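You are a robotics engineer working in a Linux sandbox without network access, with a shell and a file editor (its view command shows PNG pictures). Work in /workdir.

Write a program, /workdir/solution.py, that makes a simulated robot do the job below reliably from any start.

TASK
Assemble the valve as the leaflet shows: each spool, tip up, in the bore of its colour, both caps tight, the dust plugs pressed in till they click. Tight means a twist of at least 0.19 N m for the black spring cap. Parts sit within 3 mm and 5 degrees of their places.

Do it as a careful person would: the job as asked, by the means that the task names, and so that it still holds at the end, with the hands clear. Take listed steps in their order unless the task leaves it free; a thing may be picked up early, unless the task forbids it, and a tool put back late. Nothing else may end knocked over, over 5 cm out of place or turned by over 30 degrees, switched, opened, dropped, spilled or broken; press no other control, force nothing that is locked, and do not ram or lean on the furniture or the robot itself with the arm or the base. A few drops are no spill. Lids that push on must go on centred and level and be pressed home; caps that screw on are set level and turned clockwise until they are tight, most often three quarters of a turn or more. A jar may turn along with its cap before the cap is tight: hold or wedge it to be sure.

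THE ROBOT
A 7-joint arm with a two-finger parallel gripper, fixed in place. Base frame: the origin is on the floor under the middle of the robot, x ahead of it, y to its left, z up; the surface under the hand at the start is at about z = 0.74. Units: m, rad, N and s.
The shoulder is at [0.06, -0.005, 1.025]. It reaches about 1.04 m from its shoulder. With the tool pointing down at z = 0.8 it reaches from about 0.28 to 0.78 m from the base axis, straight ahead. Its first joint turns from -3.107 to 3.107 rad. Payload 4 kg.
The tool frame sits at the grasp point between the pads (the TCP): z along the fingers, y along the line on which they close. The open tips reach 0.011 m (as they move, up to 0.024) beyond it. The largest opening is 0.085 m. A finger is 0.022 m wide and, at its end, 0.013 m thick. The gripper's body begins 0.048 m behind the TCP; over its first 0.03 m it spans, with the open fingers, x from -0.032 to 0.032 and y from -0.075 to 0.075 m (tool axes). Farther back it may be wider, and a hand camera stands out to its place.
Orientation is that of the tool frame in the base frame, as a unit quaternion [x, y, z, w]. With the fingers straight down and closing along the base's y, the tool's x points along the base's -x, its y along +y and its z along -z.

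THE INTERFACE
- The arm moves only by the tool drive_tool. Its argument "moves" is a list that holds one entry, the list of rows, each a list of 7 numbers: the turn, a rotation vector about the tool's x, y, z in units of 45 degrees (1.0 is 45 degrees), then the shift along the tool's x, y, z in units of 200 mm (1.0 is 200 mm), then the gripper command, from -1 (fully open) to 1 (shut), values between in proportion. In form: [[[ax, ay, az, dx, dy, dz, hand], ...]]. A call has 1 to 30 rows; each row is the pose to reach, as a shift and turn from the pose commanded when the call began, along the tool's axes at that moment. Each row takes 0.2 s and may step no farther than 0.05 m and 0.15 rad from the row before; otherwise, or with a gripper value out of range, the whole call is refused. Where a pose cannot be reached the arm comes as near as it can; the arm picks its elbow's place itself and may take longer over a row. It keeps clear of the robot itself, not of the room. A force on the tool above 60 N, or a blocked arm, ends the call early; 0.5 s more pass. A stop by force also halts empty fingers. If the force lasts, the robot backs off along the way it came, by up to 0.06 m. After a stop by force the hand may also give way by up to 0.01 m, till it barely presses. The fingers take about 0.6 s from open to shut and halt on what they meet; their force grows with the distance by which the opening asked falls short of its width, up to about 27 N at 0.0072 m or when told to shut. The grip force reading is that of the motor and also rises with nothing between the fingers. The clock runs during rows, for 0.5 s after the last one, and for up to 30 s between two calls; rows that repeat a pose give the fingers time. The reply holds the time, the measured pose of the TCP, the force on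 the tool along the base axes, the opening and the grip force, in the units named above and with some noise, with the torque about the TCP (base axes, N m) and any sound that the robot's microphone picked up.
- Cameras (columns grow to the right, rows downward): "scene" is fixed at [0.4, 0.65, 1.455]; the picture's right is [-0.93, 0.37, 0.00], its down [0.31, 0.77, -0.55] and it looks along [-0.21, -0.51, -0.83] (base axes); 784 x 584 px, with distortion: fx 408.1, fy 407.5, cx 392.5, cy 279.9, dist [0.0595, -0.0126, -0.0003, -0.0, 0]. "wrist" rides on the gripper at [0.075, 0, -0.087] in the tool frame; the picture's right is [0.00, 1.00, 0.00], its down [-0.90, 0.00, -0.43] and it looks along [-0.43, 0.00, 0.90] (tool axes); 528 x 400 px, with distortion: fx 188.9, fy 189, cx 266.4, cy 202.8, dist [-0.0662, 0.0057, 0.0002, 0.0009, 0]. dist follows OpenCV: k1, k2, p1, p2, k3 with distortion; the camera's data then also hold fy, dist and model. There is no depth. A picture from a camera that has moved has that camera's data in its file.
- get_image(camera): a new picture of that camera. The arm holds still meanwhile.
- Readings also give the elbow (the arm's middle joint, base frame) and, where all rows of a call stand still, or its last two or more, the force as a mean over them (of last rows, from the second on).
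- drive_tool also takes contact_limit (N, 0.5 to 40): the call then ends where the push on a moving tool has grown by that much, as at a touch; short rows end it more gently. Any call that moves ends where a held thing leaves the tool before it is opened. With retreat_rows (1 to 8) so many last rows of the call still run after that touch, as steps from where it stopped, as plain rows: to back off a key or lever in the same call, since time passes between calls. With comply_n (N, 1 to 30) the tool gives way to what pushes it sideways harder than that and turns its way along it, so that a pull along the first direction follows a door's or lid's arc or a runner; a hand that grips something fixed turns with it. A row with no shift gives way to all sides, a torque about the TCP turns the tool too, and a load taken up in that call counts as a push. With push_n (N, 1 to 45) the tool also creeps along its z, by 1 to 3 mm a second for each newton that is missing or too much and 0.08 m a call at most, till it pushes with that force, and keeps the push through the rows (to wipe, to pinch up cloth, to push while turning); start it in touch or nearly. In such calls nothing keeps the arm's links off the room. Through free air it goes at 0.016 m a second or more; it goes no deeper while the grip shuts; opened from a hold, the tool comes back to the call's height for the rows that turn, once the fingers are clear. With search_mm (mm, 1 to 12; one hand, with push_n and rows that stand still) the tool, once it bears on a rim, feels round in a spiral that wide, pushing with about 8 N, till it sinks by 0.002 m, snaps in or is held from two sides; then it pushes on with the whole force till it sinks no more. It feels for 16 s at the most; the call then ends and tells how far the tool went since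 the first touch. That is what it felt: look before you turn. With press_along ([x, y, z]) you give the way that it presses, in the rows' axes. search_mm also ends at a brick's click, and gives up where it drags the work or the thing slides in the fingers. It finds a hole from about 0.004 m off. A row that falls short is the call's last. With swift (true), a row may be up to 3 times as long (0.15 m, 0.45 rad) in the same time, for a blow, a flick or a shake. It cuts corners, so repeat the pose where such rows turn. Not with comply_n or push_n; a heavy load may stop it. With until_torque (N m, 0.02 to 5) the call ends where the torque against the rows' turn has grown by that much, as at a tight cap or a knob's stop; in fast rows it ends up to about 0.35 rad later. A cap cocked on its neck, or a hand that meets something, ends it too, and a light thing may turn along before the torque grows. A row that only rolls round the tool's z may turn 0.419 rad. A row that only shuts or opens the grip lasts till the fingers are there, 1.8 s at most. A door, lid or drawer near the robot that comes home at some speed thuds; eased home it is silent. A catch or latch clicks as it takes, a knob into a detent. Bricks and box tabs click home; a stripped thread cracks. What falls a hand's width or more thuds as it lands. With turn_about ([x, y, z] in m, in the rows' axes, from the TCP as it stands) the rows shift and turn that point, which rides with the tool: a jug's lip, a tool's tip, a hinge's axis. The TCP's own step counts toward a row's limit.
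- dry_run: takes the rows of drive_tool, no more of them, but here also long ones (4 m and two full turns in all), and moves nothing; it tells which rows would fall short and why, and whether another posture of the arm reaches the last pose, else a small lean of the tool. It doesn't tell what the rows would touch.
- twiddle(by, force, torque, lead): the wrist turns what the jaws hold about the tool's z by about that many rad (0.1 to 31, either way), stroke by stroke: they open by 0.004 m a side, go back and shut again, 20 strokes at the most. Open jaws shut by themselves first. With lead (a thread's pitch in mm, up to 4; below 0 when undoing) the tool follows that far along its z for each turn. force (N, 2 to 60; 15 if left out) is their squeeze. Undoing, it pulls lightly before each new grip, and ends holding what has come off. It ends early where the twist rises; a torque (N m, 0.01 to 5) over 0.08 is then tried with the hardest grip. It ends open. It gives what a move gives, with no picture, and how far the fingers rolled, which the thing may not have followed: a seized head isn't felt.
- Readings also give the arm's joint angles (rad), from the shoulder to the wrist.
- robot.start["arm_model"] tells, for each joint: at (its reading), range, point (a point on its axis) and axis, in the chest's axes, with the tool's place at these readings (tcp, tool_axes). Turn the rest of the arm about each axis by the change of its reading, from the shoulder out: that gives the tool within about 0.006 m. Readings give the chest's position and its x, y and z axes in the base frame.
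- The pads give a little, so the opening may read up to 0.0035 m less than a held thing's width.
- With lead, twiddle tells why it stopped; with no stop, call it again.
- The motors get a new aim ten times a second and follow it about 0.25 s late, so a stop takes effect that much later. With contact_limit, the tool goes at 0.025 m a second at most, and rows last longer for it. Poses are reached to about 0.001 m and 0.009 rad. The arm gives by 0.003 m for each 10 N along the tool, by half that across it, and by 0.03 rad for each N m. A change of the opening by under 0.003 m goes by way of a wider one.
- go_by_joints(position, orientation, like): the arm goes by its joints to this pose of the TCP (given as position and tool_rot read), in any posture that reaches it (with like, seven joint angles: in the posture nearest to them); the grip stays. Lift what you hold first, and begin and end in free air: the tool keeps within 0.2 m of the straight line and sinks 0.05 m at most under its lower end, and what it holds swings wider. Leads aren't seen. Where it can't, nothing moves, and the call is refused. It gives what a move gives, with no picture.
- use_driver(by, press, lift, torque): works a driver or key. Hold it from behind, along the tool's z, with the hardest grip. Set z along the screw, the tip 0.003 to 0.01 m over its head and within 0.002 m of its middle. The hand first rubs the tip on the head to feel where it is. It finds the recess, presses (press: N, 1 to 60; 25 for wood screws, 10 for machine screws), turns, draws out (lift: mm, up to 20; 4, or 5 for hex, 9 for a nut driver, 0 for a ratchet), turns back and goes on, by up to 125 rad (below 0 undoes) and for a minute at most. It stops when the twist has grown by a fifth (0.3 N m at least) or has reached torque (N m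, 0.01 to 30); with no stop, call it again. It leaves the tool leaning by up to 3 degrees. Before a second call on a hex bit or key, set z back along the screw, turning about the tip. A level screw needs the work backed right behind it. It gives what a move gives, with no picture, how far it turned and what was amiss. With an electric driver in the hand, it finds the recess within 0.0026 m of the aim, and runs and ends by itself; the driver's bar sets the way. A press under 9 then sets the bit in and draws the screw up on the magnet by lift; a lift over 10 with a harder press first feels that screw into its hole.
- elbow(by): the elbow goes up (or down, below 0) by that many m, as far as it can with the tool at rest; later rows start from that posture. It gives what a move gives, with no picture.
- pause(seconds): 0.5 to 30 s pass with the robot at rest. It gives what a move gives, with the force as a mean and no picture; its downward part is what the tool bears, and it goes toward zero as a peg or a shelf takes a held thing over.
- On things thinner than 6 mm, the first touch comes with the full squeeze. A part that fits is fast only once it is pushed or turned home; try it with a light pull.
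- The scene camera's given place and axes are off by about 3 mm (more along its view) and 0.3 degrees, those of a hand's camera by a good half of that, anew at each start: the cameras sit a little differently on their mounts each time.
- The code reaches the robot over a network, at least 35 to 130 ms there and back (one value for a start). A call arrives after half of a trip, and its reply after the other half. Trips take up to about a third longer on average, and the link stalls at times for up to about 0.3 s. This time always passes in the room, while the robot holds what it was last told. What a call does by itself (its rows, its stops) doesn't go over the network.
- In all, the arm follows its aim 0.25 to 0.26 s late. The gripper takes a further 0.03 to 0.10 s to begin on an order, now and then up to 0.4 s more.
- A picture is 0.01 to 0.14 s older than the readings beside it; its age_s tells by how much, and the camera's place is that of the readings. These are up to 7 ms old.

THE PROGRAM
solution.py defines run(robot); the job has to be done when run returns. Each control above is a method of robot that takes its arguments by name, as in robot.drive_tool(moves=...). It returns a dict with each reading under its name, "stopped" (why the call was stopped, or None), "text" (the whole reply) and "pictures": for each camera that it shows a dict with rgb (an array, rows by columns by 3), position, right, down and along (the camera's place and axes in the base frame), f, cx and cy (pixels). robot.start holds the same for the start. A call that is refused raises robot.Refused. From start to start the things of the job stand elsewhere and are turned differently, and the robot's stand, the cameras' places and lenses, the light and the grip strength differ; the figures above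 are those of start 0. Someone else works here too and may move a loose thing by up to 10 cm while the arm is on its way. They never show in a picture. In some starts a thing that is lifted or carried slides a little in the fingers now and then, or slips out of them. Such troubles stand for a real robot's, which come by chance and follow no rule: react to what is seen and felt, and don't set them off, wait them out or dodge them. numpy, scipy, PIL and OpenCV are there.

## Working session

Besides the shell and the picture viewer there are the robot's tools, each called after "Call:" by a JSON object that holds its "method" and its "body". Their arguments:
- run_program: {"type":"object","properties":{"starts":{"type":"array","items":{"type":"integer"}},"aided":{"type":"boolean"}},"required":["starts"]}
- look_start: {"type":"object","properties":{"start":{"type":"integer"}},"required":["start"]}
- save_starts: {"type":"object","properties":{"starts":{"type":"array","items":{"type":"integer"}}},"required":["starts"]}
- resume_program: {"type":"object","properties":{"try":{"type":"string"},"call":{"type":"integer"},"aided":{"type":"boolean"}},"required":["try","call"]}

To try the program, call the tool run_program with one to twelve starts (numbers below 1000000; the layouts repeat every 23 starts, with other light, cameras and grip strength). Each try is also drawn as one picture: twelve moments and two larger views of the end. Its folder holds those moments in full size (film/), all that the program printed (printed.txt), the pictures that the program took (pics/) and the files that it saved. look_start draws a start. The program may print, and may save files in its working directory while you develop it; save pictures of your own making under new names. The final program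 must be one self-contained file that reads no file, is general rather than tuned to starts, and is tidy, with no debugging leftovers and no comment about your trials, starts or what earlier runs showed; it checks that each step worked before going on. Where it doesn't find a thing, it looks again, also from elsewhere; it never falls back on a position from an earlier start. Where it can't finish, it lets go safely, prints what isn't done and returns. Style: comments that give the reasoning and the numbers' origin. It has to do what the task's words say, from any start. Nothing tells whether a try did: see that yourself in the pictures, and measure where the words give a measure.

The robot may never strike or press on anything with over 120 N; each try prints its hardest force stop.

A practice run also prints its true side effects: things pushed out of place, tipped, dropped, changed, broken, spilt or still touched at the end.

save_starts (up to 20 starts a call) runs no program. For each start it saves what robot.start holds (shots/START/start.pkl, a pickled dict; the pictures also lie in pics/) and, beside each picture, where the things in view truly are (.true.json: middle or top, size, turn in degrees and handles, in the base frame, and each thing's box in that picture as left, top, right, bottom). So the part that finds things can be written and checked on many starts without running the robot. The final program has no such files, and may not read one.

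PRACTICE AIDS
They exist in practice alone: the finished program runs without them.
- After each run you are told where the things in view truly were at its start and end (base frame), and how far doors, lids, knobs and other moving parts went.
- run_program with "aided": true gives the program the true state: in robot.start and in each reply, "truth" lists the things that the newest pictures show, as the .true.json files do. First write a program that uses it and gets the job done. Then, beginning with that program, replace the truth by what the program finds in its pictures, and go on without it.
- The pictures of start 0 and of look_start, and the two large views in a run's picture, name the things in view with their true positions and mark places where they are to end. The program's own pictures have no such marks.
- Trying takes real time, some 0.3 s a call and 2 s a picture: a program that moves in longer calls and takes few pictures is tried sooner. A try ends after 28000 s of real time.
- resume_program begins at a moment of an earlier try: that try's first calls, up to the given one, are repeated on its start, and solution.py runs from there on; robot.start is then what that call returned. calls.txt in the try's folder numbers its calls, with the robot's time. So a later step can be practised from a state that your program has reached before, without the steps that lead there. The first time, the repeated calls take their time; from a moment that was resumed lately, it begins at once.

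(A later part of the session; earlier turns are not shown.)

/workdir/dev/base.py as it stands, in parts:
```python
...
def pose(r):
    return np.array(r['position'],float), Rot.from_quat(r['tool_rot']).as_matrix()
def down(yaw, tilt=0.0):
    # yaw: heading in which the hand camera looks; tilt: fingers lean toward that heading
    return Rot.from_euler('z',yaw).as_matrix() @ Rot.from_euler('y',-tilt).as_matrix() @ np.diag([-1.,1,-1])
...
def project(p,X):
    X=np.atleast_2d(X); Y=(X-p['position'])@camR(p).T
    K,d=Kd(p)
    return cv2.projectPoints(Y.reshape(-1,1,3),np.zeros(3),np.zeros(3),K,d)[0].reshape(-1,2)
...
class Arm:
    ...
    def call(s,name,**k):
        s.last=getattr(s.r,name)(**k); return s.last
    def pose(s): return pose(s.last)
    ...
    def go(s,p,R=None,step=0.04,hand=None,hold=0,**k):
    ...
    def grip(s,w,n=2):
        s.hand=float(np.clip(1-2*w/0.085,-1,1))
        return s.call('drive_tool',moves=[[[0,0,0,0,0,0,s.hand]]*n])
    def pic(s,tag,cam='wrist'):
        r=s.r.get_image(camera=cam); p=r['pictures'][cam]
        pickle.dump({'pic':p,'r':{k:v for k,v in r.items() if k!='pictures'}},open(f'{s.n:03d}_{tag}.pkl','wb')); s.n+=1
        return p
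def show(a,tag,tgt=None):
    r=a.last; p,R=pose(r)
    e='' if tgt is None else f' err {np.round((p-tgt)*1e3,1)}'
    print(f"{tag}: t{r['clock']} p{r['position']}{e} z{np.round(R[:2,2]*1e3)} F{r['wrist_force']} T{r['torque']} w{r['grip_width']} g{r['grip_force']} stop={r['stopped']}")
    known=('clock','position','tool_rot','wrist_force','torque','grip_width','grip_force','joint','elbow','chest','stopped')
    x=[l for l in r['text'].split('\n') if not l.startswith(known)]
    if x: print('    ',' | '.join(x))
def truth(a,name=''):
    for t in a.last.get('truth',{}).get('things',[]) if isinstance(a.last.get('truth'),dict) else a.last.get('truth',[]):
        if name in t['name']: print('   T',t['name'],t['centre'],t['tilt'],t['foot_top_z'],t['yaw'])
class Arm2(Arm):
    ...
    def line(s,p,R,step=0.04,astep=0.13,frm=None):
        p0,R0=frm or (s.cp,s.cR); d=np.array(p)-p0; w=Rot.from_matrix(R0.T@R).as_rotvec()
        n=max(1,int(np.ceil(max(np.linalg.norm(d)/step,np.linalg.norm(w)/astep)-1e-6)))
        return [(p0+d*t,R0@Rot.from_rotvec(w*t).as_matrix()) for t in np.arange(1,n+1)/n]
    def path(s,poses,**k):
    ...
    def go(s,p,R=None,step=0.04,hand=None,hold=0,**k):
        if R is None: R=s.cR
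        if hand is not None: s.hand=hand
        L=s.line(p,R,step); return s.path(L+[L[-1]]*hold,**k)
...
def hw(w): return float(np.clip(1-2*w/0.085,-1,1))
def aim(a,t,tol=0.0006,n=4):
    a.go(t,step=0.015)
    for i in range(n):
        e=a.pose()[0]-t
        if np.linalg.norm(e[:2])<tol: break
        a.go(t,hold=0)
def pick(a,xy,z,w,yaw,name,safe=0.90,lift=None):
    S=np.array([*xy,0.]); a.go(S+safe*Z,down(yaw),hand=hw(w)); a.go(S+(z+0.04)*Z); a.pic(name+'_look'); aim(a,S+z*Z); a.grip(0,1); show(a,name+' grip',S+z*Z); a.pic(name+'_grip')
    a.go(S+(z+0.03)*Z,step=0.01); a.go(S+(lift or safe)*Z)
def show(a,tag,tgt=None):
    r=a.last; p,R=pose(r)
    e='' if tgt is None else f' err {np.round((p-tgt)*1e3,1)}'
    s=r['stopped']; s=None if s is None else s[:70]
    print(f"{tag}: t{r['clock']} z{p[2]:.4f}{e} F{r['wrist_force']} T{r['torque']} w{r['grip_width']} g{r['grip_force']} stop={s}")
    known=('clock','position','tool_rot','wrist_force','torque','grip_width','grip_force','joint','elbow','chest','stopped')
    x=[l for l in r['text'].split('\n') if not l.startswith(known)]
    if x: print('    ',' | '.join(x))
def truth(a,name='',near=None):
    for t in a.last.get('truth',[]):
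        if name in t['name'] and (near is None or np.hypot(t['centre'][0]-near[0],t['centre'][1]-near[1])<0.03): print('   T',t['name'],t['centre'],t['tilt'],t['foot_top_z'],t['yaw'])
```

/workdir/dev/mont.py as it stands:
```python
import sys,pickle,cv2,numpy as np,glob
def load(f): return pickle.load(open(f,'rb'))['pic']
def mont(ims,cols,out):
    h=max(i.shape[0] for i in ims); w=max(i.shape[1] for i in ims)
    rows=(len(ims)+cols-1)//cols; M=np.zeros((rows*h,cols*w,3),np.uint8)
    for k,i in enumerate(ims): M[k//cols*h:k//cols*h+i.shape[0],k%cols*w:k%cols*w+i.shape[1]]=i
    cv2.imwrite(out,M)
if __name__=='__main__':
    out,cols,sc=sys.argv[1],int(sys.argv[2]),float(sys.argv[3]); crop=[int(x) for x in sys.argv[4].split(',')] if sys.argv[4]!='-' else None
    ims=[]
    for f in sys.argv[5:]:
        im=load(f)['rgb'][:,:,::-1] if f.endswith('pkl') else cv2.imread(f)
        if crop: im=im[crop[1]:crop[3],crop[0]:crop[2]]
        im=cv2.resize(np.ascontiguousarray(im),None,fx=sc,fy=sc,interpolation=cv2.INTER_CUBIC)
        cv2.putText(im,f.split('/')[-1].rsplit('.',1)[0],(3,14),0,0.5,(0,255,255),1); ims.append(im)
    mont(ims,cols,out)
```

```bash
cd /workdir; grep -v "mean force" runs/007_start0/printed.txt | cut -c1-260 | head -40
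```

```text
blue grip: t11.4 z0.8622 err [-1.3 -0.2  0.2] F[0.6, 0.2, 0.9] T[0.01, 0.03, 0.04] w0.0218 g26.9 stop=None
over: t20.1 z0.9472 err [-0.6  0.4 -0.8] F[0.3, 0.2, -2.4] T[0.04, -0.02, -0.01] w0.0218 g26.7 stop=None
ins: t24.2 z0.8701 err [-1.300e+00 -2.000e-01  8.701e+02] F[0.2, -0.3, -2.6] T[-0.05, -0.03, 0.02] w0.0218 g26.4 stop=stopped in row 18: the force on the tool changed by as much as was ask
   T blue-tipped spool [0.416, 0.431, 0.811] 0 [0.761, 0.861] -43.0
   T blue-tipped spool [0.416, 0.431, 0.811] 0 [0.761, 0.861] -43.0
yellow grip: t36.5 z0.8603 err [ 0.4 -1.4 -1.7] F[0.5, 0.4, -0.1] T[0.02, 0.0, 0.01] w0.0217 g26.5 stop=None
over: t44.9 z0.9482 err [0.1 1.9 0.2] F[0.5, 0.6, -2.4] T[-0.03, -0.02, 0.01] w0.0217 g26.9 stop=None
ins: t46.2 z0.9426 err [-4.000e-01  1.000e+00  9.426e+02] F[0.0, 0.2, -2.7] T[0.0, 0.01, 0.0] w0.0215 g27.0 stop=stopped in row 4: the force on the tool changed by as much as was aske
ins: t47.2 z0.9426 err [0.000e+00 6.000e-01 9.426e+02] F[0.5, -0.3, -2.7] T[0.0, 0.0, 0.02] w0.0215 g26.5 stop=stopped in row 2: the force on the tool changed by as much as was aske
ins: t48.3 z0.9424 err [7.000e-01 7.000e-01 9.424e+02] F[-0.3, -0.2, -2.3] T[-0.02, 0.01, 0.0] w0.0215 g27.2 stop=stopped in row 2: the force on the tool changed by as much as was aske
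ins: t49.4 z0.9423 err [  0.    0.  942.3] F[-0.5, -0.5, -2.0] T[-0.04, 0.0, -0.01] w0.0215 g26.6 stop=stopped in row 2: the force on the tool changed by as much as was aske
   T yellow-tipped spool [0.479, 0.379, 0.885] 8 [0.834, 0.937] -39.0
   T yellow-tipped spool [0.45, 0.34, 0.84] 96 [0.822, 0.859] -33.0
ring grip: t59.8 z0.7660 err [-0.9  0.9  0.5] F[-0.4, 0.4, -0.4] T[0.0, 0.04, 0.01] w0.0301 g26.8 stop=None
over: t68.3 z0.8925 err [ 5.000e-01 -1.200e+00  8.925e+02] F[-0.1, -0.3, 0.5] T[-0.03, 0.0, 0.02] w0.0301 g26.5 stop=None
ins: t71.2 z0.8610 err [-6.00e-01 -3.00e-01  8.61e+02] F[0.2, -0.4, 0.7] T[0.01, -0.01, -0.02] w0.0301 g26.7 stop=stopped in row 11: the force on the tool changed by as much as was ask
   T orange wiper ring [0.416, 0.43, 0.84] 0 [0.835, 0.844] 64.0
   T orange wiper ring [0.417, 0.43, 0.839] 0 [0.835, 0.844] 64.0
ring grip: t79.5 z0.7649 err [-0.1 -0.5 -0.6] F[0.3, -0.4, -0.1] T[-0.02, -0.01, 0.04] w0.0307 g26.6 stop=None
over: t88.9 z0.8951 err [ 4.000e-01 -6.000e-01  8.951e+02] F[-0.3, -0.2, -0.1] T[-0.03, 0.0, -0.02] w0.0307 g26.6 stop=None
ins: t90.9 z0.8756 err [-3.000e-01 -2.000e-01  8.756e+02] F[-0.4, 0.0, 0.7] T[0.0, 0.03, 0.01] w0.0307 g26.9 stop=stopped in row 7: the force on the tool changed by as much as was aske
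   T orange wiper ring [0.473, 0.374, 0.855] 1 [0.85, 0.86] 51.0
search: t99.7 z0.8714 err [  2.1   3.9 871.4] F[-1.5, -0.4, 3.1] T[-0.05, 0.03, -0.01] w0.0307 g26.2 stop=stopped in row 3: it sank and bears again, or is held from two sides; 
   T orange wiper ring [0.476, 0.378, 0.851] 23 [0.841, 0.862] 55.0
   T orange wiper ring [0.476, 0.377, 0.853] 22 [0.841, 0.864] 60.0
spring grip: t106.8 z0.7694 err [ 0.  -0.5 -2.6] F[-0.1, -0.5, 0.5] T[-0.01, -0.02, -0.04] w0.0285 g26.0 stop=None
over: t114.9 z0.8991 err [5.000e-01 9.000e-01 8.991e+02] F[0.0, -0.3, 0.3] T[0.04, 0.0, 0.0] w0.0285 g26.6 stop=None
ins: t116.4 z0.8890 err [-3.00e-01  1.00e+00  8.89e+02] F[0.2, 0.5, 0.0] T[0.01, -0.02, -0.02] w0.0285 g27.1 stop=stopped in row 4: the force on the tool changed by as much as was aske
   T green spring [0.418, 0.432, 0.875] 1 [0.859, 0.89] -144.0
   T green spring [0.416, 0.43, 0.859] 0 [0.844, 0.874] -147.0
spring grip: t123.8 z0.7727 err [-0.5  0.3  0.7] F[0.9, -0.2, 0.0] T[0.0, 0.01, 0.01] w0.0281 g26.7 stop=None
over: t131.8 z0.9012 err [2.000e-01 9.000e-01 9.012e+02] F[-0.1, -0.5, 0.0] T[0.0, 0.01, -0.01] w0.0281 g27.3 stop=None
ins: t133.2 z0.8929 err [-3.000e-01  3.000e-01  8.929e+02] F[-1.1, 0.2, 0.8] T[-0.05, 0.01, 0.02] w0.0281 g27.1 stop=stopped in row 4: the force on the tool changed by as much as was aske
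   T green spring [0.473, 0.374, 0.875] 0 [0.86, 0.89] 1.0
cap grip: t141.2 z0.7937 err [ 0.3  0.  -1.3] F[1.6, -0.5, 0.0] T[0.0, -0.01, 0.0] w0.0432 g26.3 stop=None
over: t149.2 z0.9350 err [ -1.4   2.5 935. ] F[0.1, 0.4, -0.5] T[-0.02, 0.0, 0.01] w0.0432 g26.8 stop=None
ins: t152.6 z0.8850 err [-6.00e-01  7.00e-01  8.85e+02] F[-0.1, 0.2, 0.4] T[-0.02, 0.01, 0.01] w0.0432 g26.7 stop=stopped in row 14: the force on the tool changed by as much as was ask
   T black spring cap [0.416, 0.431, 0.858] 0 [0.831, 0.886] 153.0
```

```bash
cd /workdir; cat > dev/e5.py <<'E'
def run(robot):
    a=Arm2(robot); a.cR=down(0); rng=np.random.default_rng(0); L=[]
    def log(tag): L.append((tag,a.last['clock'],a.cp.copy(),*a.pose(),a.last['joint angles']))
    R=down(np.radians(-135)); t=np.array([0.43,0.385,0.95])
    a.go([0.42,0.25,1.0],down(-1.2)); a.go(t,R); log('move')
    for k in range(8): a.call('pause',seconds=0.5); log('pause')
    for k in range(8): a.go(t); log('noop')
    for k in range(25): a.go(a.cp-0.0006*Z); log('z.6')
    for k in range(6): a.go(a.cp-0.004*Z,step=0.001); log('z4slow')
    for k in range(6): a.go(a.cp+0.004*Z,step=0.001); log('up4slow')
    for k in range(8): a.go(a.cp-0.004*Z,step=0.001,contact_limit=3); log('z4cl')
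    for k in range(8): a.go(a.cp+0.004*Z,step=0.004); log('up4')
    for k in range(20): a.go(a.cp+[0.0003,0.0003,0]); log('radial')
    for k in range(20): a.go(a.cp+[0.0003,-0.0003,0]); log('tang')
    for k in range(4):
        a.go(t+[0.1,-0.2,0.03]); a.go(t); log('move')
        for i in range(3): a.call('pause',seconds=0.5); log('pause')
        a.go(t,hold=5); log('noop')
    pickle.dump(L,open('log.pkl','wb'))
E
cat dev/base.py dev/e5.py > solution.py
```

```text
(no output)
```

Call:
{"method": "run_program", "body": {"starts": [0]}}

```text
start 0: the program ran to its end; ended at 138 s after 135 calls; force stops 0; side effects: none; picture: runs/008_start0/film.png
truly, at the start (base frame, m): blue-tipped spool middle [0.31, 0.611, 0.803], turned -18.0 degrees; orange wiper ring middle [0.182, 0.478, 0.744], turned 90.0 degrees; green spring middle [0.578, 0.305, 0.755], turned -4.0 degrees; yellow-tipped spool middle [0.243, 0.633, 0.803], turned -18.0 degrees; orange wiper ring middle [0.095, 0.559, 0.744], turned 76.0 degrees; green spring middle [0.302, 0.348, 0.755], turned -143.0 degrees; black spring cap middle [0.509, 0.437, 0.767], turned -142.0 degrees; black spring cap middle [0.369, 0.24, 0.767], turned 155.0 degrees; red dust plug middle [0.292, 0.446, 0.752], turned 43.0 degrees; red dust plug middle [0.557, 0.236, 0.752], turned -171.0 degrees; red dust plug middle [0.722, 0.17, 0.752], turned 96.0 degrees; dust plug rack middle [0.498, 0.145, 0.749], turned -45.0 degrees
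truly, at the end (base frame, m): blue-tipped spool middle [0.31, 0.611, 0.803], turned -18.0 degrees; orange wiper ring middle [0.182, 0.478, 0.744], turned 90.0 degrees; green spring middle [0.578, 0.305, 0.755], turned -4.0 degrees; yellow-tipped spool middle [0.243, 0.633, 0.803], turned -18.0 degrees; orange wiper ring middle [0.095, 0.559, 0.744], turned 76.0 degrees; green spring middle [0.302, 0.348, 0.755], turned -143.0 degrees; black spring cap middle [0.509, 0.437, 0.767], turned -142.0 degrees; black spring cap middle [0.369, 0.24, 0.767], turned 155.0 degrees; red dust plug middle [0.292, 0.446, 0.752], turned 43.0 degrees; red dust plug middle [0.557, 0.236, 0.752], turned -171.0 degrees; red dust plug middle [0.722, 0.17, 0.752], turned 96.0 degrees; dust plug rack middle [0.498, 0.145, 0.749], turned -45.0 degrees; leaflet middle [0.595, 0.643, 0.873], turned -38.0 degrees; graded spool pallet middle [0.277, 0.622, 0.757], turned -18.0 degrees
```

```bash
cd /workdir; python3 - <<'E'
import pickle,numpy as np
import matplotlib; matplotlib.use('Agg'); import matplotlib.pyplot as plt
L=pickle.load(open('runs/008_start0/log.pkl','rb'))
e=np.array([l[3]-l[2] for l in L])*1e3
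u=np.array([1,1,0])/2**.5; v=np.array([1,-1,0])/2**.5
plt.figure(figsize=(16,6)); plt.plot(e@u,'.-',label='rad'); plt.plot(e@v,'.-',label='tan'); plt.plot(e[:,2],'.-',label='z'); plt.legend(); plt.grid()
for i,l in enumerate(L):
    if i==0 or L[i-1][0]!=l[0]: plt.axvline(i-.5,c='k',lw=.5); plt.text(i-.4,2.5,l[0],rotation=90)
plt.tight_layout(); plt.savefig('view/a.png')
E
```

```text
Traceback (most recent call last):
  File "<stdin>", line 2, in <module>
ModuleNotFoundError: No module named 'matplotlib'
```

```bash
cd /workdir; cat >> dev/mont.py <<'E'
def plot(series,out,lim=3,marks=(),W=1600,H=500):
    im=np.full((H,W,3),255,np.uint8); n=len(series[0]); X=lambda i:int(30+i*(W-40)/n); Y=lambda v:int(H/2-v*H/2/lim)
    for g in np.linspace(-lim,lim,7): cv2.line(im,(0,Y(g)),(W,Y(g)),(200,200,200)); cv2.putText(im,f'{g:.1f}',(0,Y(g)),0,.4,(0,0,0))
    for k,(i,t) in enumerate(marks): cv2.line(im,(X(i-.5),0),(X(i-.5),H),(150,150,150)); cv2.putText(im,t,(X(i-.4),12+12*(k%3)),0,.4,(0,0,0))
    for s,c in zip(series,[(0,0,220),(0,150,0),(220,0,0),(0,0,0),(200,0,200)]):
        p=np.array([(X(i),Y(v)) for i,v in enumerate(s)]); cv2.polylines(im,[p],False,c,1,cv2.LINE_AA)
        for q in p: cv2.circle(im,tuple(int(x) for x in q),2,c,-1)
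    cv2.imwrite(out,im)
E
python3 - <<'E'
import sys; sys.path.insert(0,'dev')
from mont import *
L=pickle.load(open('runs/008_start0/log.pkl','rb'))
e=np.array([l[3]-l[2] for l in L])*1e3
u=np.array([1,1,0])/2**.5; v=np.array([1,-1,0])/2**.5
plot([e@u,e@v,e[:,2]],'view/a.png',3,[(i,l[0]) for i,l in enumerate(L) if i==0 or L[i-1][0]!=l[0]])
E
```

```text
(no output)
```

View /workdir/view/a.png

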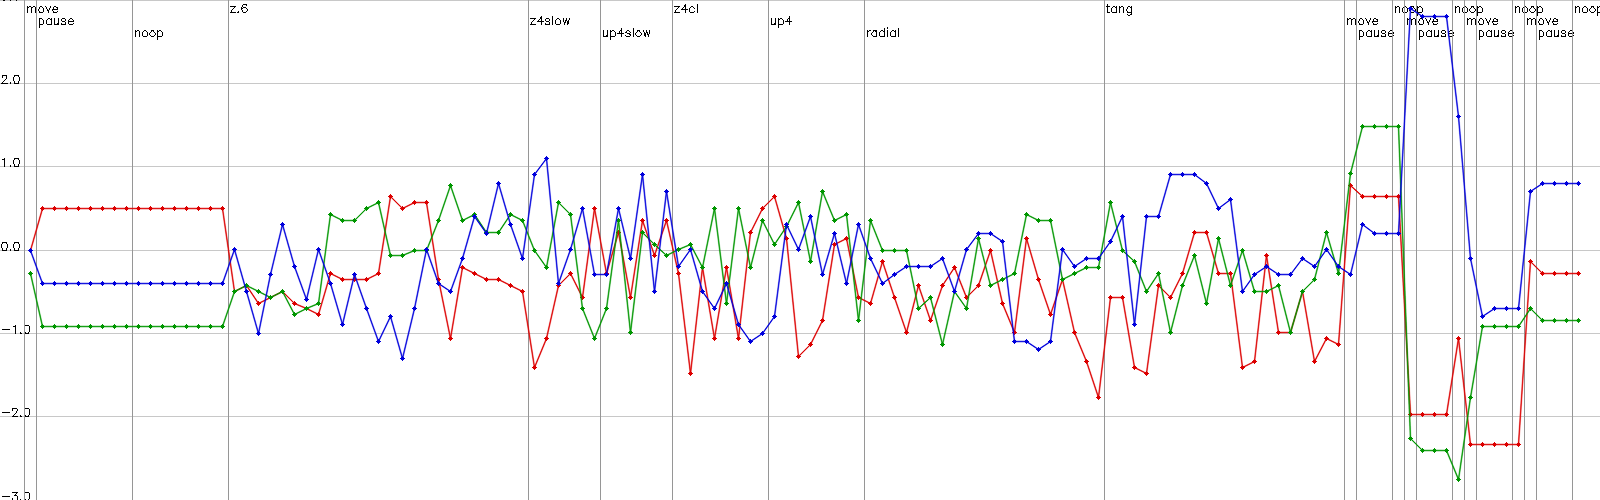

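```bash
cd /workdir; tail -2 runs/007_start0/calls.txt; cat > dev/e6.py <<'E'
def run(robot):
    np.set_printoptions(suppress=True)
    a=Arm2(robot); a.hand=1.0; a.cR=down(np.radians(-135))
    B=np.array([0.4173,0.4305,0])
    for k in range(6):
        r=a.call('twiddle',by=3.0,force=20,torque=0.3,lead=2.0); show(a,'tw',B); print(r['joint angles'],r['tool_rot']); a.pic('tw'); truth(a,'cap',B)
        if r['stopped']: break
    a.cp,a.cR=a.pose(); a.hand=hw(0.055); a.grip(0.055,1)
    a.go(B+0.95*Z); a.go(B+0.95*Z,down(np.radians(-135)))
    u=np.array([1,-1,0])/2**.5; v=np.array([1,1,0])/2**.5; M=np.array([0.44555,0.40225,0])
    H=M-0.048*u-0.0584*v
    pick(a,(0.292,0.446),0.7765,0.04,np.radians(-135+90),'plug',0.92)
    a.go(H+0.92*Z,down(np.radians(-135))); aim(a,H+0.866*Z); a.pic('over'); show(a,'over',H); truth(a,'plug',H)
    a.go(H+0.85*Z,step=0.001,contact_limit=3); show(a,'ins',H); truth(a,'plug',H)
    for k in range(8):
        a.go(a.cp-0.001*Z,hold=2); show(a,'push',H); 
        if a.last['wrist_force'][2]>25: break
    a.pic('in'); truth(a,'plug',H)
E
cat dev/base.py dev/e6.py > solution.py
```

```text
153 152.6 s drive_tool
154 152.7 s get_image
```

Call:
{"method": "resume_program", "body": {"try": "runs/007_start0", "call": 154, "aided": true}}

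```text
start 0: the program ran to its end; ended at 209 s after 33 calls; force stops 0; side effects: vv cap1 on the floor; vv plug0 is still touched; picture: runs/009_start0/film.png
truly, at the start (base frame, m): blue-tipped spool middle [0.31, 0.611, 0.803], turned -18.0 degrees; orange wiper ring middle [0.182, 0.478, 0.744], turned 90.0 degrees; green spring middle [0.578, 0.305, 0.755], turned -4.0 degrees; yellow-tipped spool middle [0.243, 0.633, 0.803], turned -18.0 degrees; orange wiper ring middle [0.095, 0.559, 0.744], turned 76.0 degrees; green spring middle [0.302, 0.348, 0.755], turned -143.0 degrees; black spring cap middle [0.509, 0.437, 0.767], turned -142.0 degrees; black spring cap middle [0.369, 0.24, 0.767], turned 155.0 degrees; red dust plug middle [0.292, 0.446, 0.752], turned 43.0 degrees; red dust plug middle [0.557, 0.236, 0.752], turned -171.0 degrees; red dust plug middle [0.722, 0.17, 0.752], turned 96.0 degrees; dust plug rack middle [0.498, 0.145, 0.749], turned -45.0 degrees
truly, at the end (base frame, m): blue-tipped spool middle [0.417, 0.431, 0.811], turned -50.0 degrees; orange wiper ring middle [0.417, 0.431, 0.839], turned 62.0 degrees; green spring middle [0.544, 0.533, 0.754], turned -29.0 degrees; yellow-tipped spool middle [0.458, 0.333, 0.84], turned -12.0 degrees; orange wiper ring middle [0.472, 0.375, 0.853], turned 57.0 degrees; green spring middle [0.437, 0.37, 0.84], turned -117.0 degrees; black spring cap middle [0.509, 0.437, 0.767], turned -142.0 degrees; red dust plug middle [0.369, 0.395, 0.83], turned -47.0 degrees; red dust plug middle [0.557, 0.236, 0.752], turned -171.0 degrees; red dust plug middle [0.722, 0.17, 0.752], turned 96.0 degrees; graded spool pallet middle [0.277, 0.622, 0.757], turned -18.0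 degrees; dust plug rack middle [0.498, 0.145, 0.749], turned -45.0 degrees; leaflet middle [0.595, 0.643, 0.873], turned -38.0 degrees
tw: t170.2 z0.9323 err [  0.8  -1.8 932.3] F[-0.1, 0.3, -0.3] T[-0.05, 0.0, -0.01] w0.0639 g0.1 stop=None
     mean force: [-0.08, 0.02, -0.02] | heard: thud | fingers rolled: 3.002 | strokes: 2
[1.147, 0.716, 0.525, 1.255, -0.349, 1.267, -2.826] [-0.453, 0.891, -0.002, -0.003]
tw: t172.6 z0.9324 err [  0.8  -1.8 932.4] F[0.4, 0.2, 0.0] T[-0.01, -0.03, -0.02] w0.0001 g18.0 stop=the jaws are shut, and hold nothing
     mean force: [-0.09, -0.03, 0.07] | heard: thud | fingers rolled: 0.0 | strokes: 0
[1.147, 0.716, 0.525, 1.255, -0.349, 1.267, -2.826] [-0.453, 0.891, -0.002, -0.003]
plug grip: t189.4 z0.7761 err [-1.4  0.5 -0.4] F[-0.3, 0.6, 0.3] T[0.02, -0.02, 0.0] w0.0158 g26.8 stop=None
     mean force: [-0.05, 0.0, 0.16]
over: t197.8 z0.8665 err [  0.3   0.1 866.5] F[-0.5, 0.4, 0.1] T[-0.03, 0.01, 0.0] w0.0158 g27.0 stop=None
     mean force: [-0.14, -0.47, -0.01]
   T red dust plug [0.37, 0.394, 0.843] 0 [0.83, 0.855] -47.0
ins: t200.0 z0.8611 err [ -0.   -0.8 861.1] F[0.2, 0.4, 1.5] T[0.03, 0.03, -0.02] w0.0158 g26.6 stop=stopped in row 8: the force on the tool changed by as much as was aske
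   T red dust plug [0.369, 0.393, 0.837] 0 [0.825, 0.85] -47.0
push: t201.2 z0.8610 err [ -0.   -0.7 861. ] F[-0.1, -0.2, 2.3] T[0.01, 0.0, -0.01] w0.0158 g26.8 stop=None
     mean force: [-0.16, -0.19, 1.85]
push: t202.4 z0.8598 err [  0.1   0.  859.8] F[1.0, 1.9, 2.2] T[0.07, -0.01, 0.0] w0.0158 g27.2 stop=None
     mean force: [0.24, 0.71, 3.0]
push: t203.5 z0.8587 err [ -0.    0.1 858.7] F[1.4, 3.0, 0.8] T[0.08, -0.04, -0.06] w0.0158 g26.7 stop=None
     mean force: [1.3, 2.12, 2.76]
push: t204.7 z0.8569 err [  0.1   0.1 856.9] F[1.0, 2.2, 0.7] T[0.08, -0.08, -0.02] w0.0158 g27.2 stop=None
     mean force: [1.34, 2.83, 1.24]
push: t205.8 z0.8550 err [ -0.1   0.4 855. ] F[2.4, 3.7, 0.7] T[0.06, -0.07, 0.01] w0.0158 g26.8 stop=None
     mean force: [2.34, 2.78, 1.14]
push: t207.0 z0.8539 err [ -0.2   0.6 853.9] F[3.1, 2.9, 0.0] T[0.09, -0.06, -0.04] w0.0158 g26.5 stop=None
     mean force: [2.47, 3.06, 0.77]
push: t208.2 z0.8534 err [ -0.2   0.7 853.4] F[3.4, 2.9, 1.2] T[0.06, -0.1, 0.0] w0.0158 g27.0 stop=None
     mean force: [2.88, 2.71, 1.53]
push: t209.3 z0.8534 err [ -0.    0.6 853.4] F[1.2, 2.9, 1.9] T[0.09, -0.05, -0.02] w0.0158 g27.3 stop=None
     mean force: [1.52, 3.02, 1.82]
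   T red dust plug [0.369, 0.395, 0.83] 1 [0.817, 0.842] -47.0
```

View /workdir/runs/009_start0/film.png

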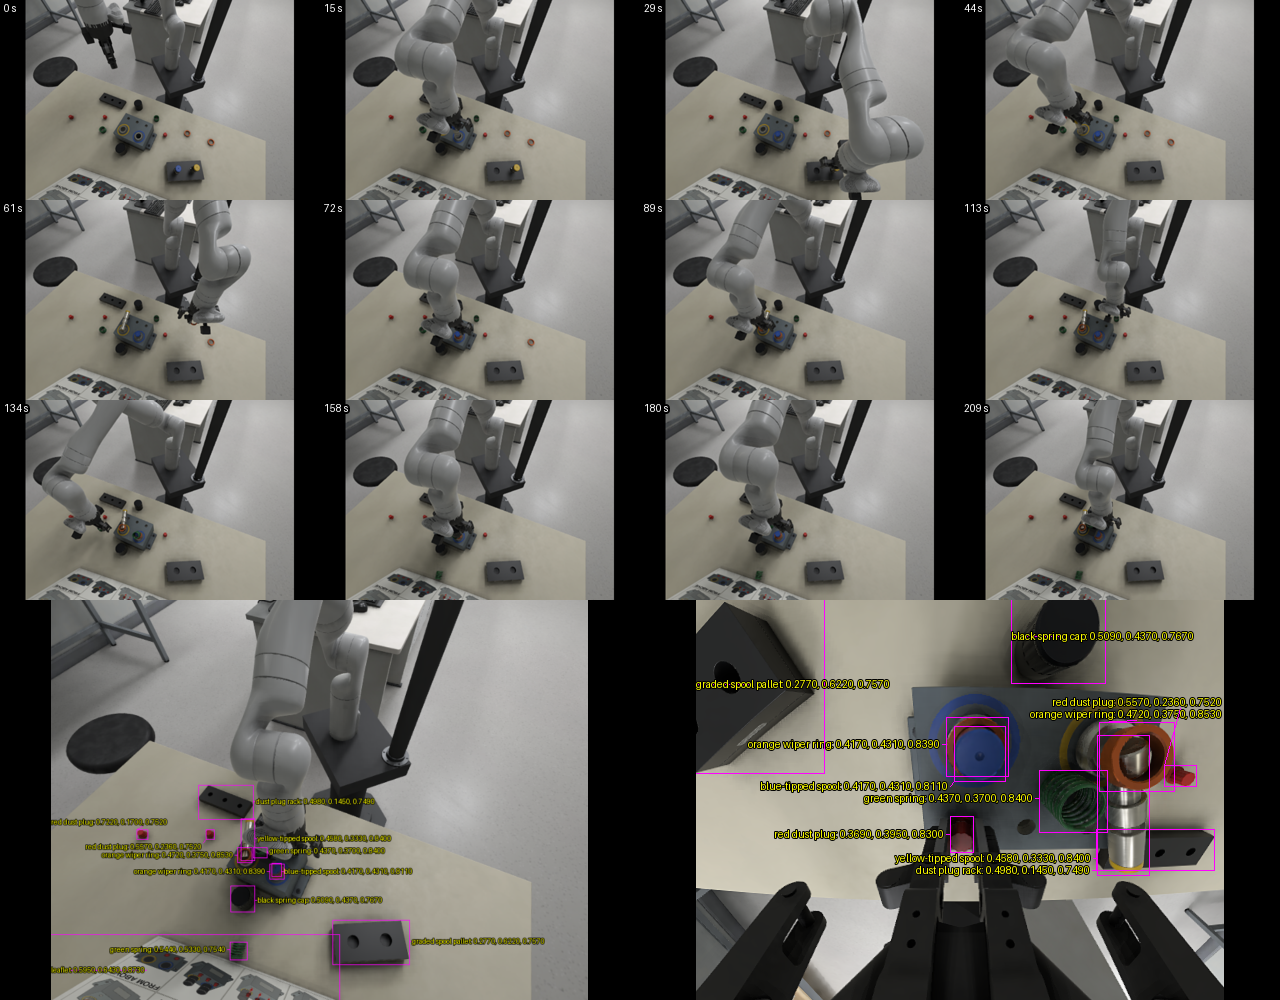

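```bash
cd /workdir; ls runs/009_start0/film runs/007_start0/*.pkl | tr '\n' ' '; cat runs/009_start0/calls.txt | tail -36 | head -8; python3 -c "
import pickle,glob
print(pickle.load(open(sorted(glob.glob('runs/007_start0/*.pkl'))[-1],'rb'))['r']['text'])"
```

```text
runs/007_start0/000_blue_look.pkl runs/007_start0/001_blue_grip.pkl runs/007_start0/002_ins.pkl runs/007_start0/003_done.pkl runs/007_start0/004_yellow_look.pkl runs/007_start0/005_yellow_grip.pkl runs/007_start0/006_ins.pkl runs/007_start0/007_done.pkl runs/007_start0/008_ring_look.pkl runs/007_start0/009_ring_grip.pkl runs/007_start0/010_over.pkl runs/007_start0/011_ins.pkl runs/007_start0/012_done.pkl runs/007_start0/013_ring_look.pkl runs/007_start0/014_ring_grip.pkl runs/007_start0/015_over.pkl runs/007_start0/016_ins.pkl runs/007_start0/017_search.pkl runs/007_start0/018_done.pkl runs/007_start0/019_spring_look.pkl runs/007_start0/020_spring_grip.pkl runs/007_start0/021_over.pkl runs/007_start0/022_ins.pkl runs/007_start0/023_done.pkl runs/007_start0/024_spring_look.pkl runs/007_start0/025_spring_grip.pkl runs/007_start0/026_over.pkl runs/007_start0/027_ins.pkl runs/007_start0/028_done.pkl runs/007_start0/029_cap_look.pkl runs/007_start0/030_cap_grip.pkl runs/007_start0/031_over.pkl runs/007_start0/032_ins.pkl  runs/009_start0/film: 00_0s.png 01_15s.png 02_29s.png 03_44s.png 04_61s.png 05_72s.png 06_89s.png 07_113s.png 08_134s.png 09_158s.png 10_180s.png 11_209s.png 152 160.0 s get_image
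153 161.2 s drive_tool
154 161.3 s get_image
155 170.2 s twiddle
156 170.2 s get_image
157 172.6 s twiddle
158 172.6 s get_image
159 173.8 s drive_tool
taken
```

```bash
cd /workdir
cat > dev/col.py <<'E'
import sys,json; sys.path.insert(0,'dev')
from base import *
np.set_printoptions(suppress=True,precision=2,linewidth=200)
S={}
for s in range(40):
    d=pickle.load(open(f'shots/{s}/start.pkl','rb'))
    for c in ('wrist','scene'):
        p=d['pictures'][c]; im=p['rgb'].astype(float); H,W,_=im.shape
        for t in json.load(open(f'shots/{s}/pics/000_{c}.true.json'))['things']:
            n=t['name']; X=np.array([*t['centre'][:2],t['foot_top_z'][1]])
            u,v=project(p,X)[0]
            if not(8<u<W-8 and 8<v<H-8) or (c=='wrist' and v>225): continue
            if 'ring' in n or 'green' in n:
                b=t['box']; q=im[b[1]:b[3],b[0]:b[2]].reshape(-1,3); f=(q[:,0]-q[:,1])*(1 if 'wiper' in n else -1); col=q[np.argsort(-f)[:8]].mean(0)
            elif 'rack' in n or 'pallet' in n: col=np.median(im[int(v)-4:int(v)+5,int(u)-4:int(u)+5].reshape(-1,3),0)
            else: col=im[int(round(v)),int(round(u))]
            if 'cap' in n: col=im[int(round(v)),int(round(u))]
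            S.setdefault((n,c),[]).append(col)
            if 'plug' in n and 'rack' not in n:
                S.setdefault(('table',c),[]).append(np.median(im[max(0,int(v)-20):int(v)+20,max(0,int(u)-20):int(u)+20].reshape(-1,3),0))
for k,v in sorted(S.items()):
    v=np.array(v); hsv=cv2.cvtColor(v[None].astype(np.float32)/255,cv2.COLOR_RGB2HSV)[0]; hsv[:,0]=(hsv[:,0]+30)%360-30
    print(k,len(v),np.median(v,0).round(),'H',np.percentile(hsv[:,0],[3,50,97]).round(),'S',np.percentile(hsv[:,1],[3,50,97]),'V',np.percentile(hsv[:,2]*255,[3,50,97]).round())
E
python3 dev/col.py; python3 - <<'E'
import sys; sys.path.insert(0,'/workdir/dev')
from mont import *
mont([cv2.resize(pickle.load(open(f'/workdir/shots/{s}/start.pkl','rb'))['pictures']['wrist']['rgb'][:270,:,::-1].copy(),None,fx=.75,fy=.75,interpolation=cv2.INTER_AREA) for s in range(24)],4,'/workdir/view/a.png')
E
```

```text
/workdir/dev/col.py:14: RuntimeWarning: Mean of empty slice.
  b=t['box']; q=im[b[1]:b[3],b[0]:b[2]].reshape(-1,3); f=(q[:,0]-q[:,1])*(1 if 'wiper' in n else -1); col=q[np.argsort(-f)[:8]].mean(0)
numpy/_core/_methods.py:136: RuntimeWarning: invalid value encountered in divide
  ret = um.true_divide(
Traceback (most recent call last):
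  File "/workdir/dev/col.py", line 14, in <module>
    b=t['box']; q=im[b[1]:b[3],b[0]:b[2]].reshape(-1,3); f=(q[:,0]-q[:,1])*(1 if 'wiper' in n else -1); col=q[np.argsort(-f)[:8]].mean(0)
      ~^^^^^^^
KeyError: 'box'
```

View /workdir/view/a.png

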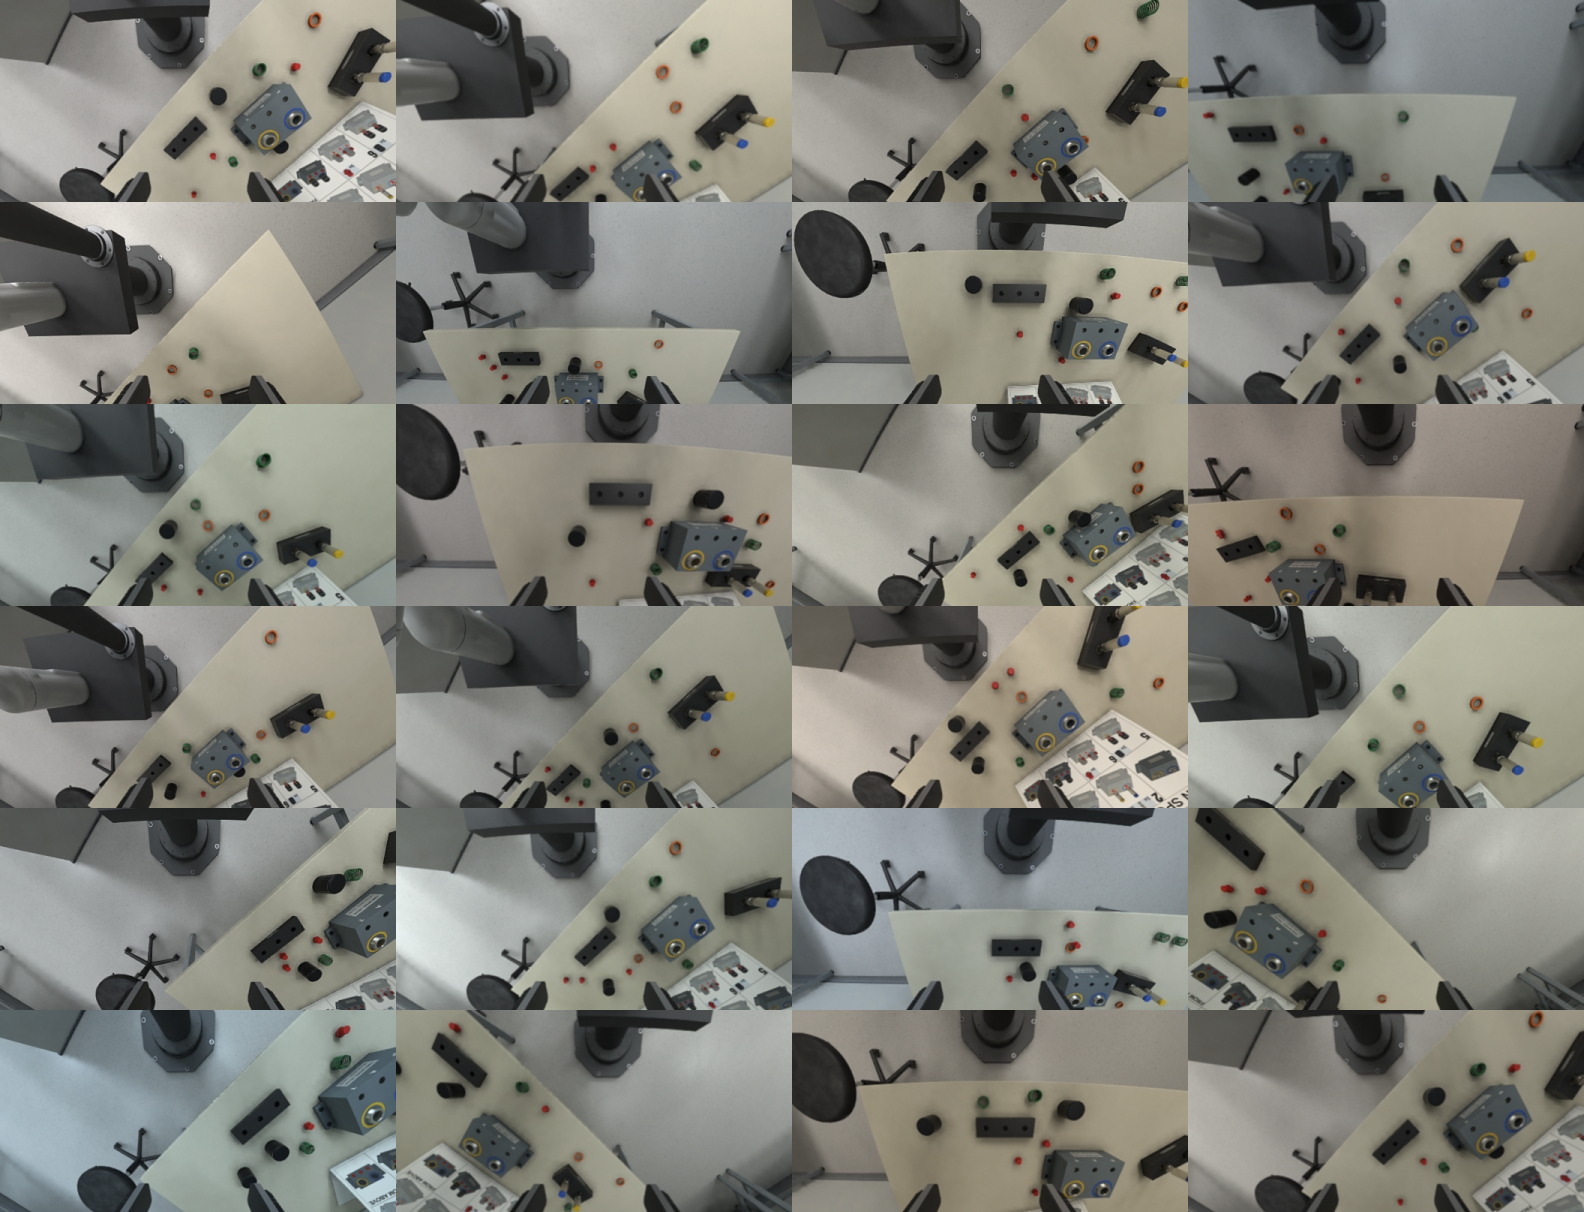

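```bash
cd /workdir; cat > dev/col.py <<'E'
import sys,json; sys.path.insert(0,'dev')
from base import *
np.set_printoptions(suppress=True,precision=2,linewidth=200)
S={}
for s in range(40):
    d=pickle.load(open(f'shots/{s}/start.pkl','rb'))
    for c in ('wrist','scene'):
        p=d['pictures'][c]; im=p['rgb'].astype(float); H,W,_=im.shape; L=[];T=[]
        for t in json.load(open(f'shots/{s}/pics/000_{c}.true.json'))['things']:
            n=t['name']; X=np.array([*t['centre'][:2],t['foot_top_z'][1]])
            u,v=project(p,X)[0]
            if not(8<u<W-8 and 8<v<H-8) or (c=='wrist' and v>225) or 'box' not in t: continue
            if 'wiper' in n or 'green' in n:
                b=t['box']; q=im[max(0,b[1]):b[3],max(0,b[0]):b[2]].reshape(-1,3); f=(q[:,0]-q[:,1])*(1 if 'wiper' in n else -1); col=q[np.argsort(-f)[:15]].mean(0)
            elif 'rack' in n or 'pallet' in n: col=np.median(im[int(v)-4:int(v)+5,int(u)-4:int(u)+5].reshape(-1,3),0)
            else: col=im[int(round(v)),int(round(u))]
            L.append((n,col))
            T.append(np.percentile(im[max(0,int(v)-20):int(v)+20,max(0,int(u)-20):int(u)+20].reshape(-1,3),70,axis=0))
        if not T: continue
        T=np.median(T,0); S.setdefault(('table',c),[]).append(T/255)
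        for n,col in L: S.setdefault((n,c),[]).append(col/T)
for k,v in sorted(S.items()):
    v=np.array(v); hsv=cv2.cvtColor(v[None].astype(np.float32),cv2.COLOR_RGB2HSV)[0]; hsv[:,0]=(hsv[:,0]+30)%360-30
    print(k,len(v),np.median(v,0),'H',np.percentile(hsv[:,0],[3,50,97]).round(),'S',np.percentile(hsv[:,1],[3,50,97]),'V',np.percentile(hsv[:,2],[3,50,97]))
E
python3 dev/col.py
```

```text
('black spring cap', 'scene') 80 [0.15 0.16 0.19] H [ 76. 225. 242.] S [0.1  0.21 0.28] V [0.12 0.19 0.3 ]
('black spring cap', 'wrist') 36 [0.15 0.16 0.2 ] H [210. 222. 234.] S [0.16 0.21 0.29] V [0.15 0.2  0.28]
('blue-tipped spool', 'scene') 40 [0.33 0.5  1.03] H [224. 225. 229.] S [0.2  0.66 0.76] V [0.8  1.03 1.27]
('blue-tipped spool', 'wrist') 19 [0.28 0.49 1.06] H [224. 225. 225.] S [0.69 0.73 0.75] V [0.98 1.06 1.15]
('dust plug rack', 'scene') 26 [0.24 0.25 0.28] H [215. 222. 235.] S [0.12 0.14 0.17] V [0.2  0.28 0.35]
('dust plug rack', 'wrist') 24 [0.24 0.24 0.27] H [215. 223. 232.] S [0.11 0.14 0.19] V [0.19 0.27 0.35]
('graded spool pallet', 'scene') 8 [0.25 0.26 0.27] H [ 45. 216. 224.] S [0.06 0.14 0.52] V [0.22 0.28 0.93]
('graded spool pallet', 'wrist') 3 [0.22 0.24 0.27] H [225. 227. 229.] S [0.14 0.15 0.16] V [0.26 0.27 0.28]
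('green spring', 'scene') 78 [0.3  0.47 0.36] H [132. 142. 148.] S [0.27 0.4  0.48] V [0.33 0.47 0.62]
('green spring', 'wrist') 60 [0.32 0.52 0.4 ] H [137. 143. 150.] S [0.26 0.39 0.46] V [0.41 0.52 0.63]
('orange wiper ring', 'scene') 79 [0.92 0.57 0.39] H [14. 19. 21.] S [0.41 0.58 0.69] V [0.69 0.92 1.21]
('orange wiper ring', 'wrist') 58 [0.93 0.55 0.37] H [17. 19. 20.] S [0.5  0.59 0.68] V [0.74 0.93 1.06]
('red dust plug', 'scene') 120 [0.89 0.33 0.32] H [-9.  0.  4.] S [0.12 0.64 0.78] V [0.58 0.89 1.1 ]
('red dust plug', 'wrist') 63 [0.92 0.31 0.3 ] H [-1.  1. 38.] S [0.24 0.68 0.74] V [0.74 0.92 1.08]
('table', 'scene') 40 [0.49 0.47 0.41] H [37. 47. 87.] S [0.08 0.17 0.24] V [0.4  0.49 0.57]
('table', 'wrist') 40 [0.57 0.55 0.49] H [38. 49. 80.] S [0.07 0.15 0.25] V [0.47 0.57 0.74]
('yellow-tipped spool', 'scene') 40 [1.14 1.01 0.37] H [45. 47. 49.] S [0.13 0.69 0.8 ] V [1.04 1.14 1.3 ]
('yellow-tipped spool', 'wrist') 12 [1.13 0.96 0.27] H [48. 49. 49.] S [0.72 0.75 0.8 ] V [1.07 1.13 1.23]
```

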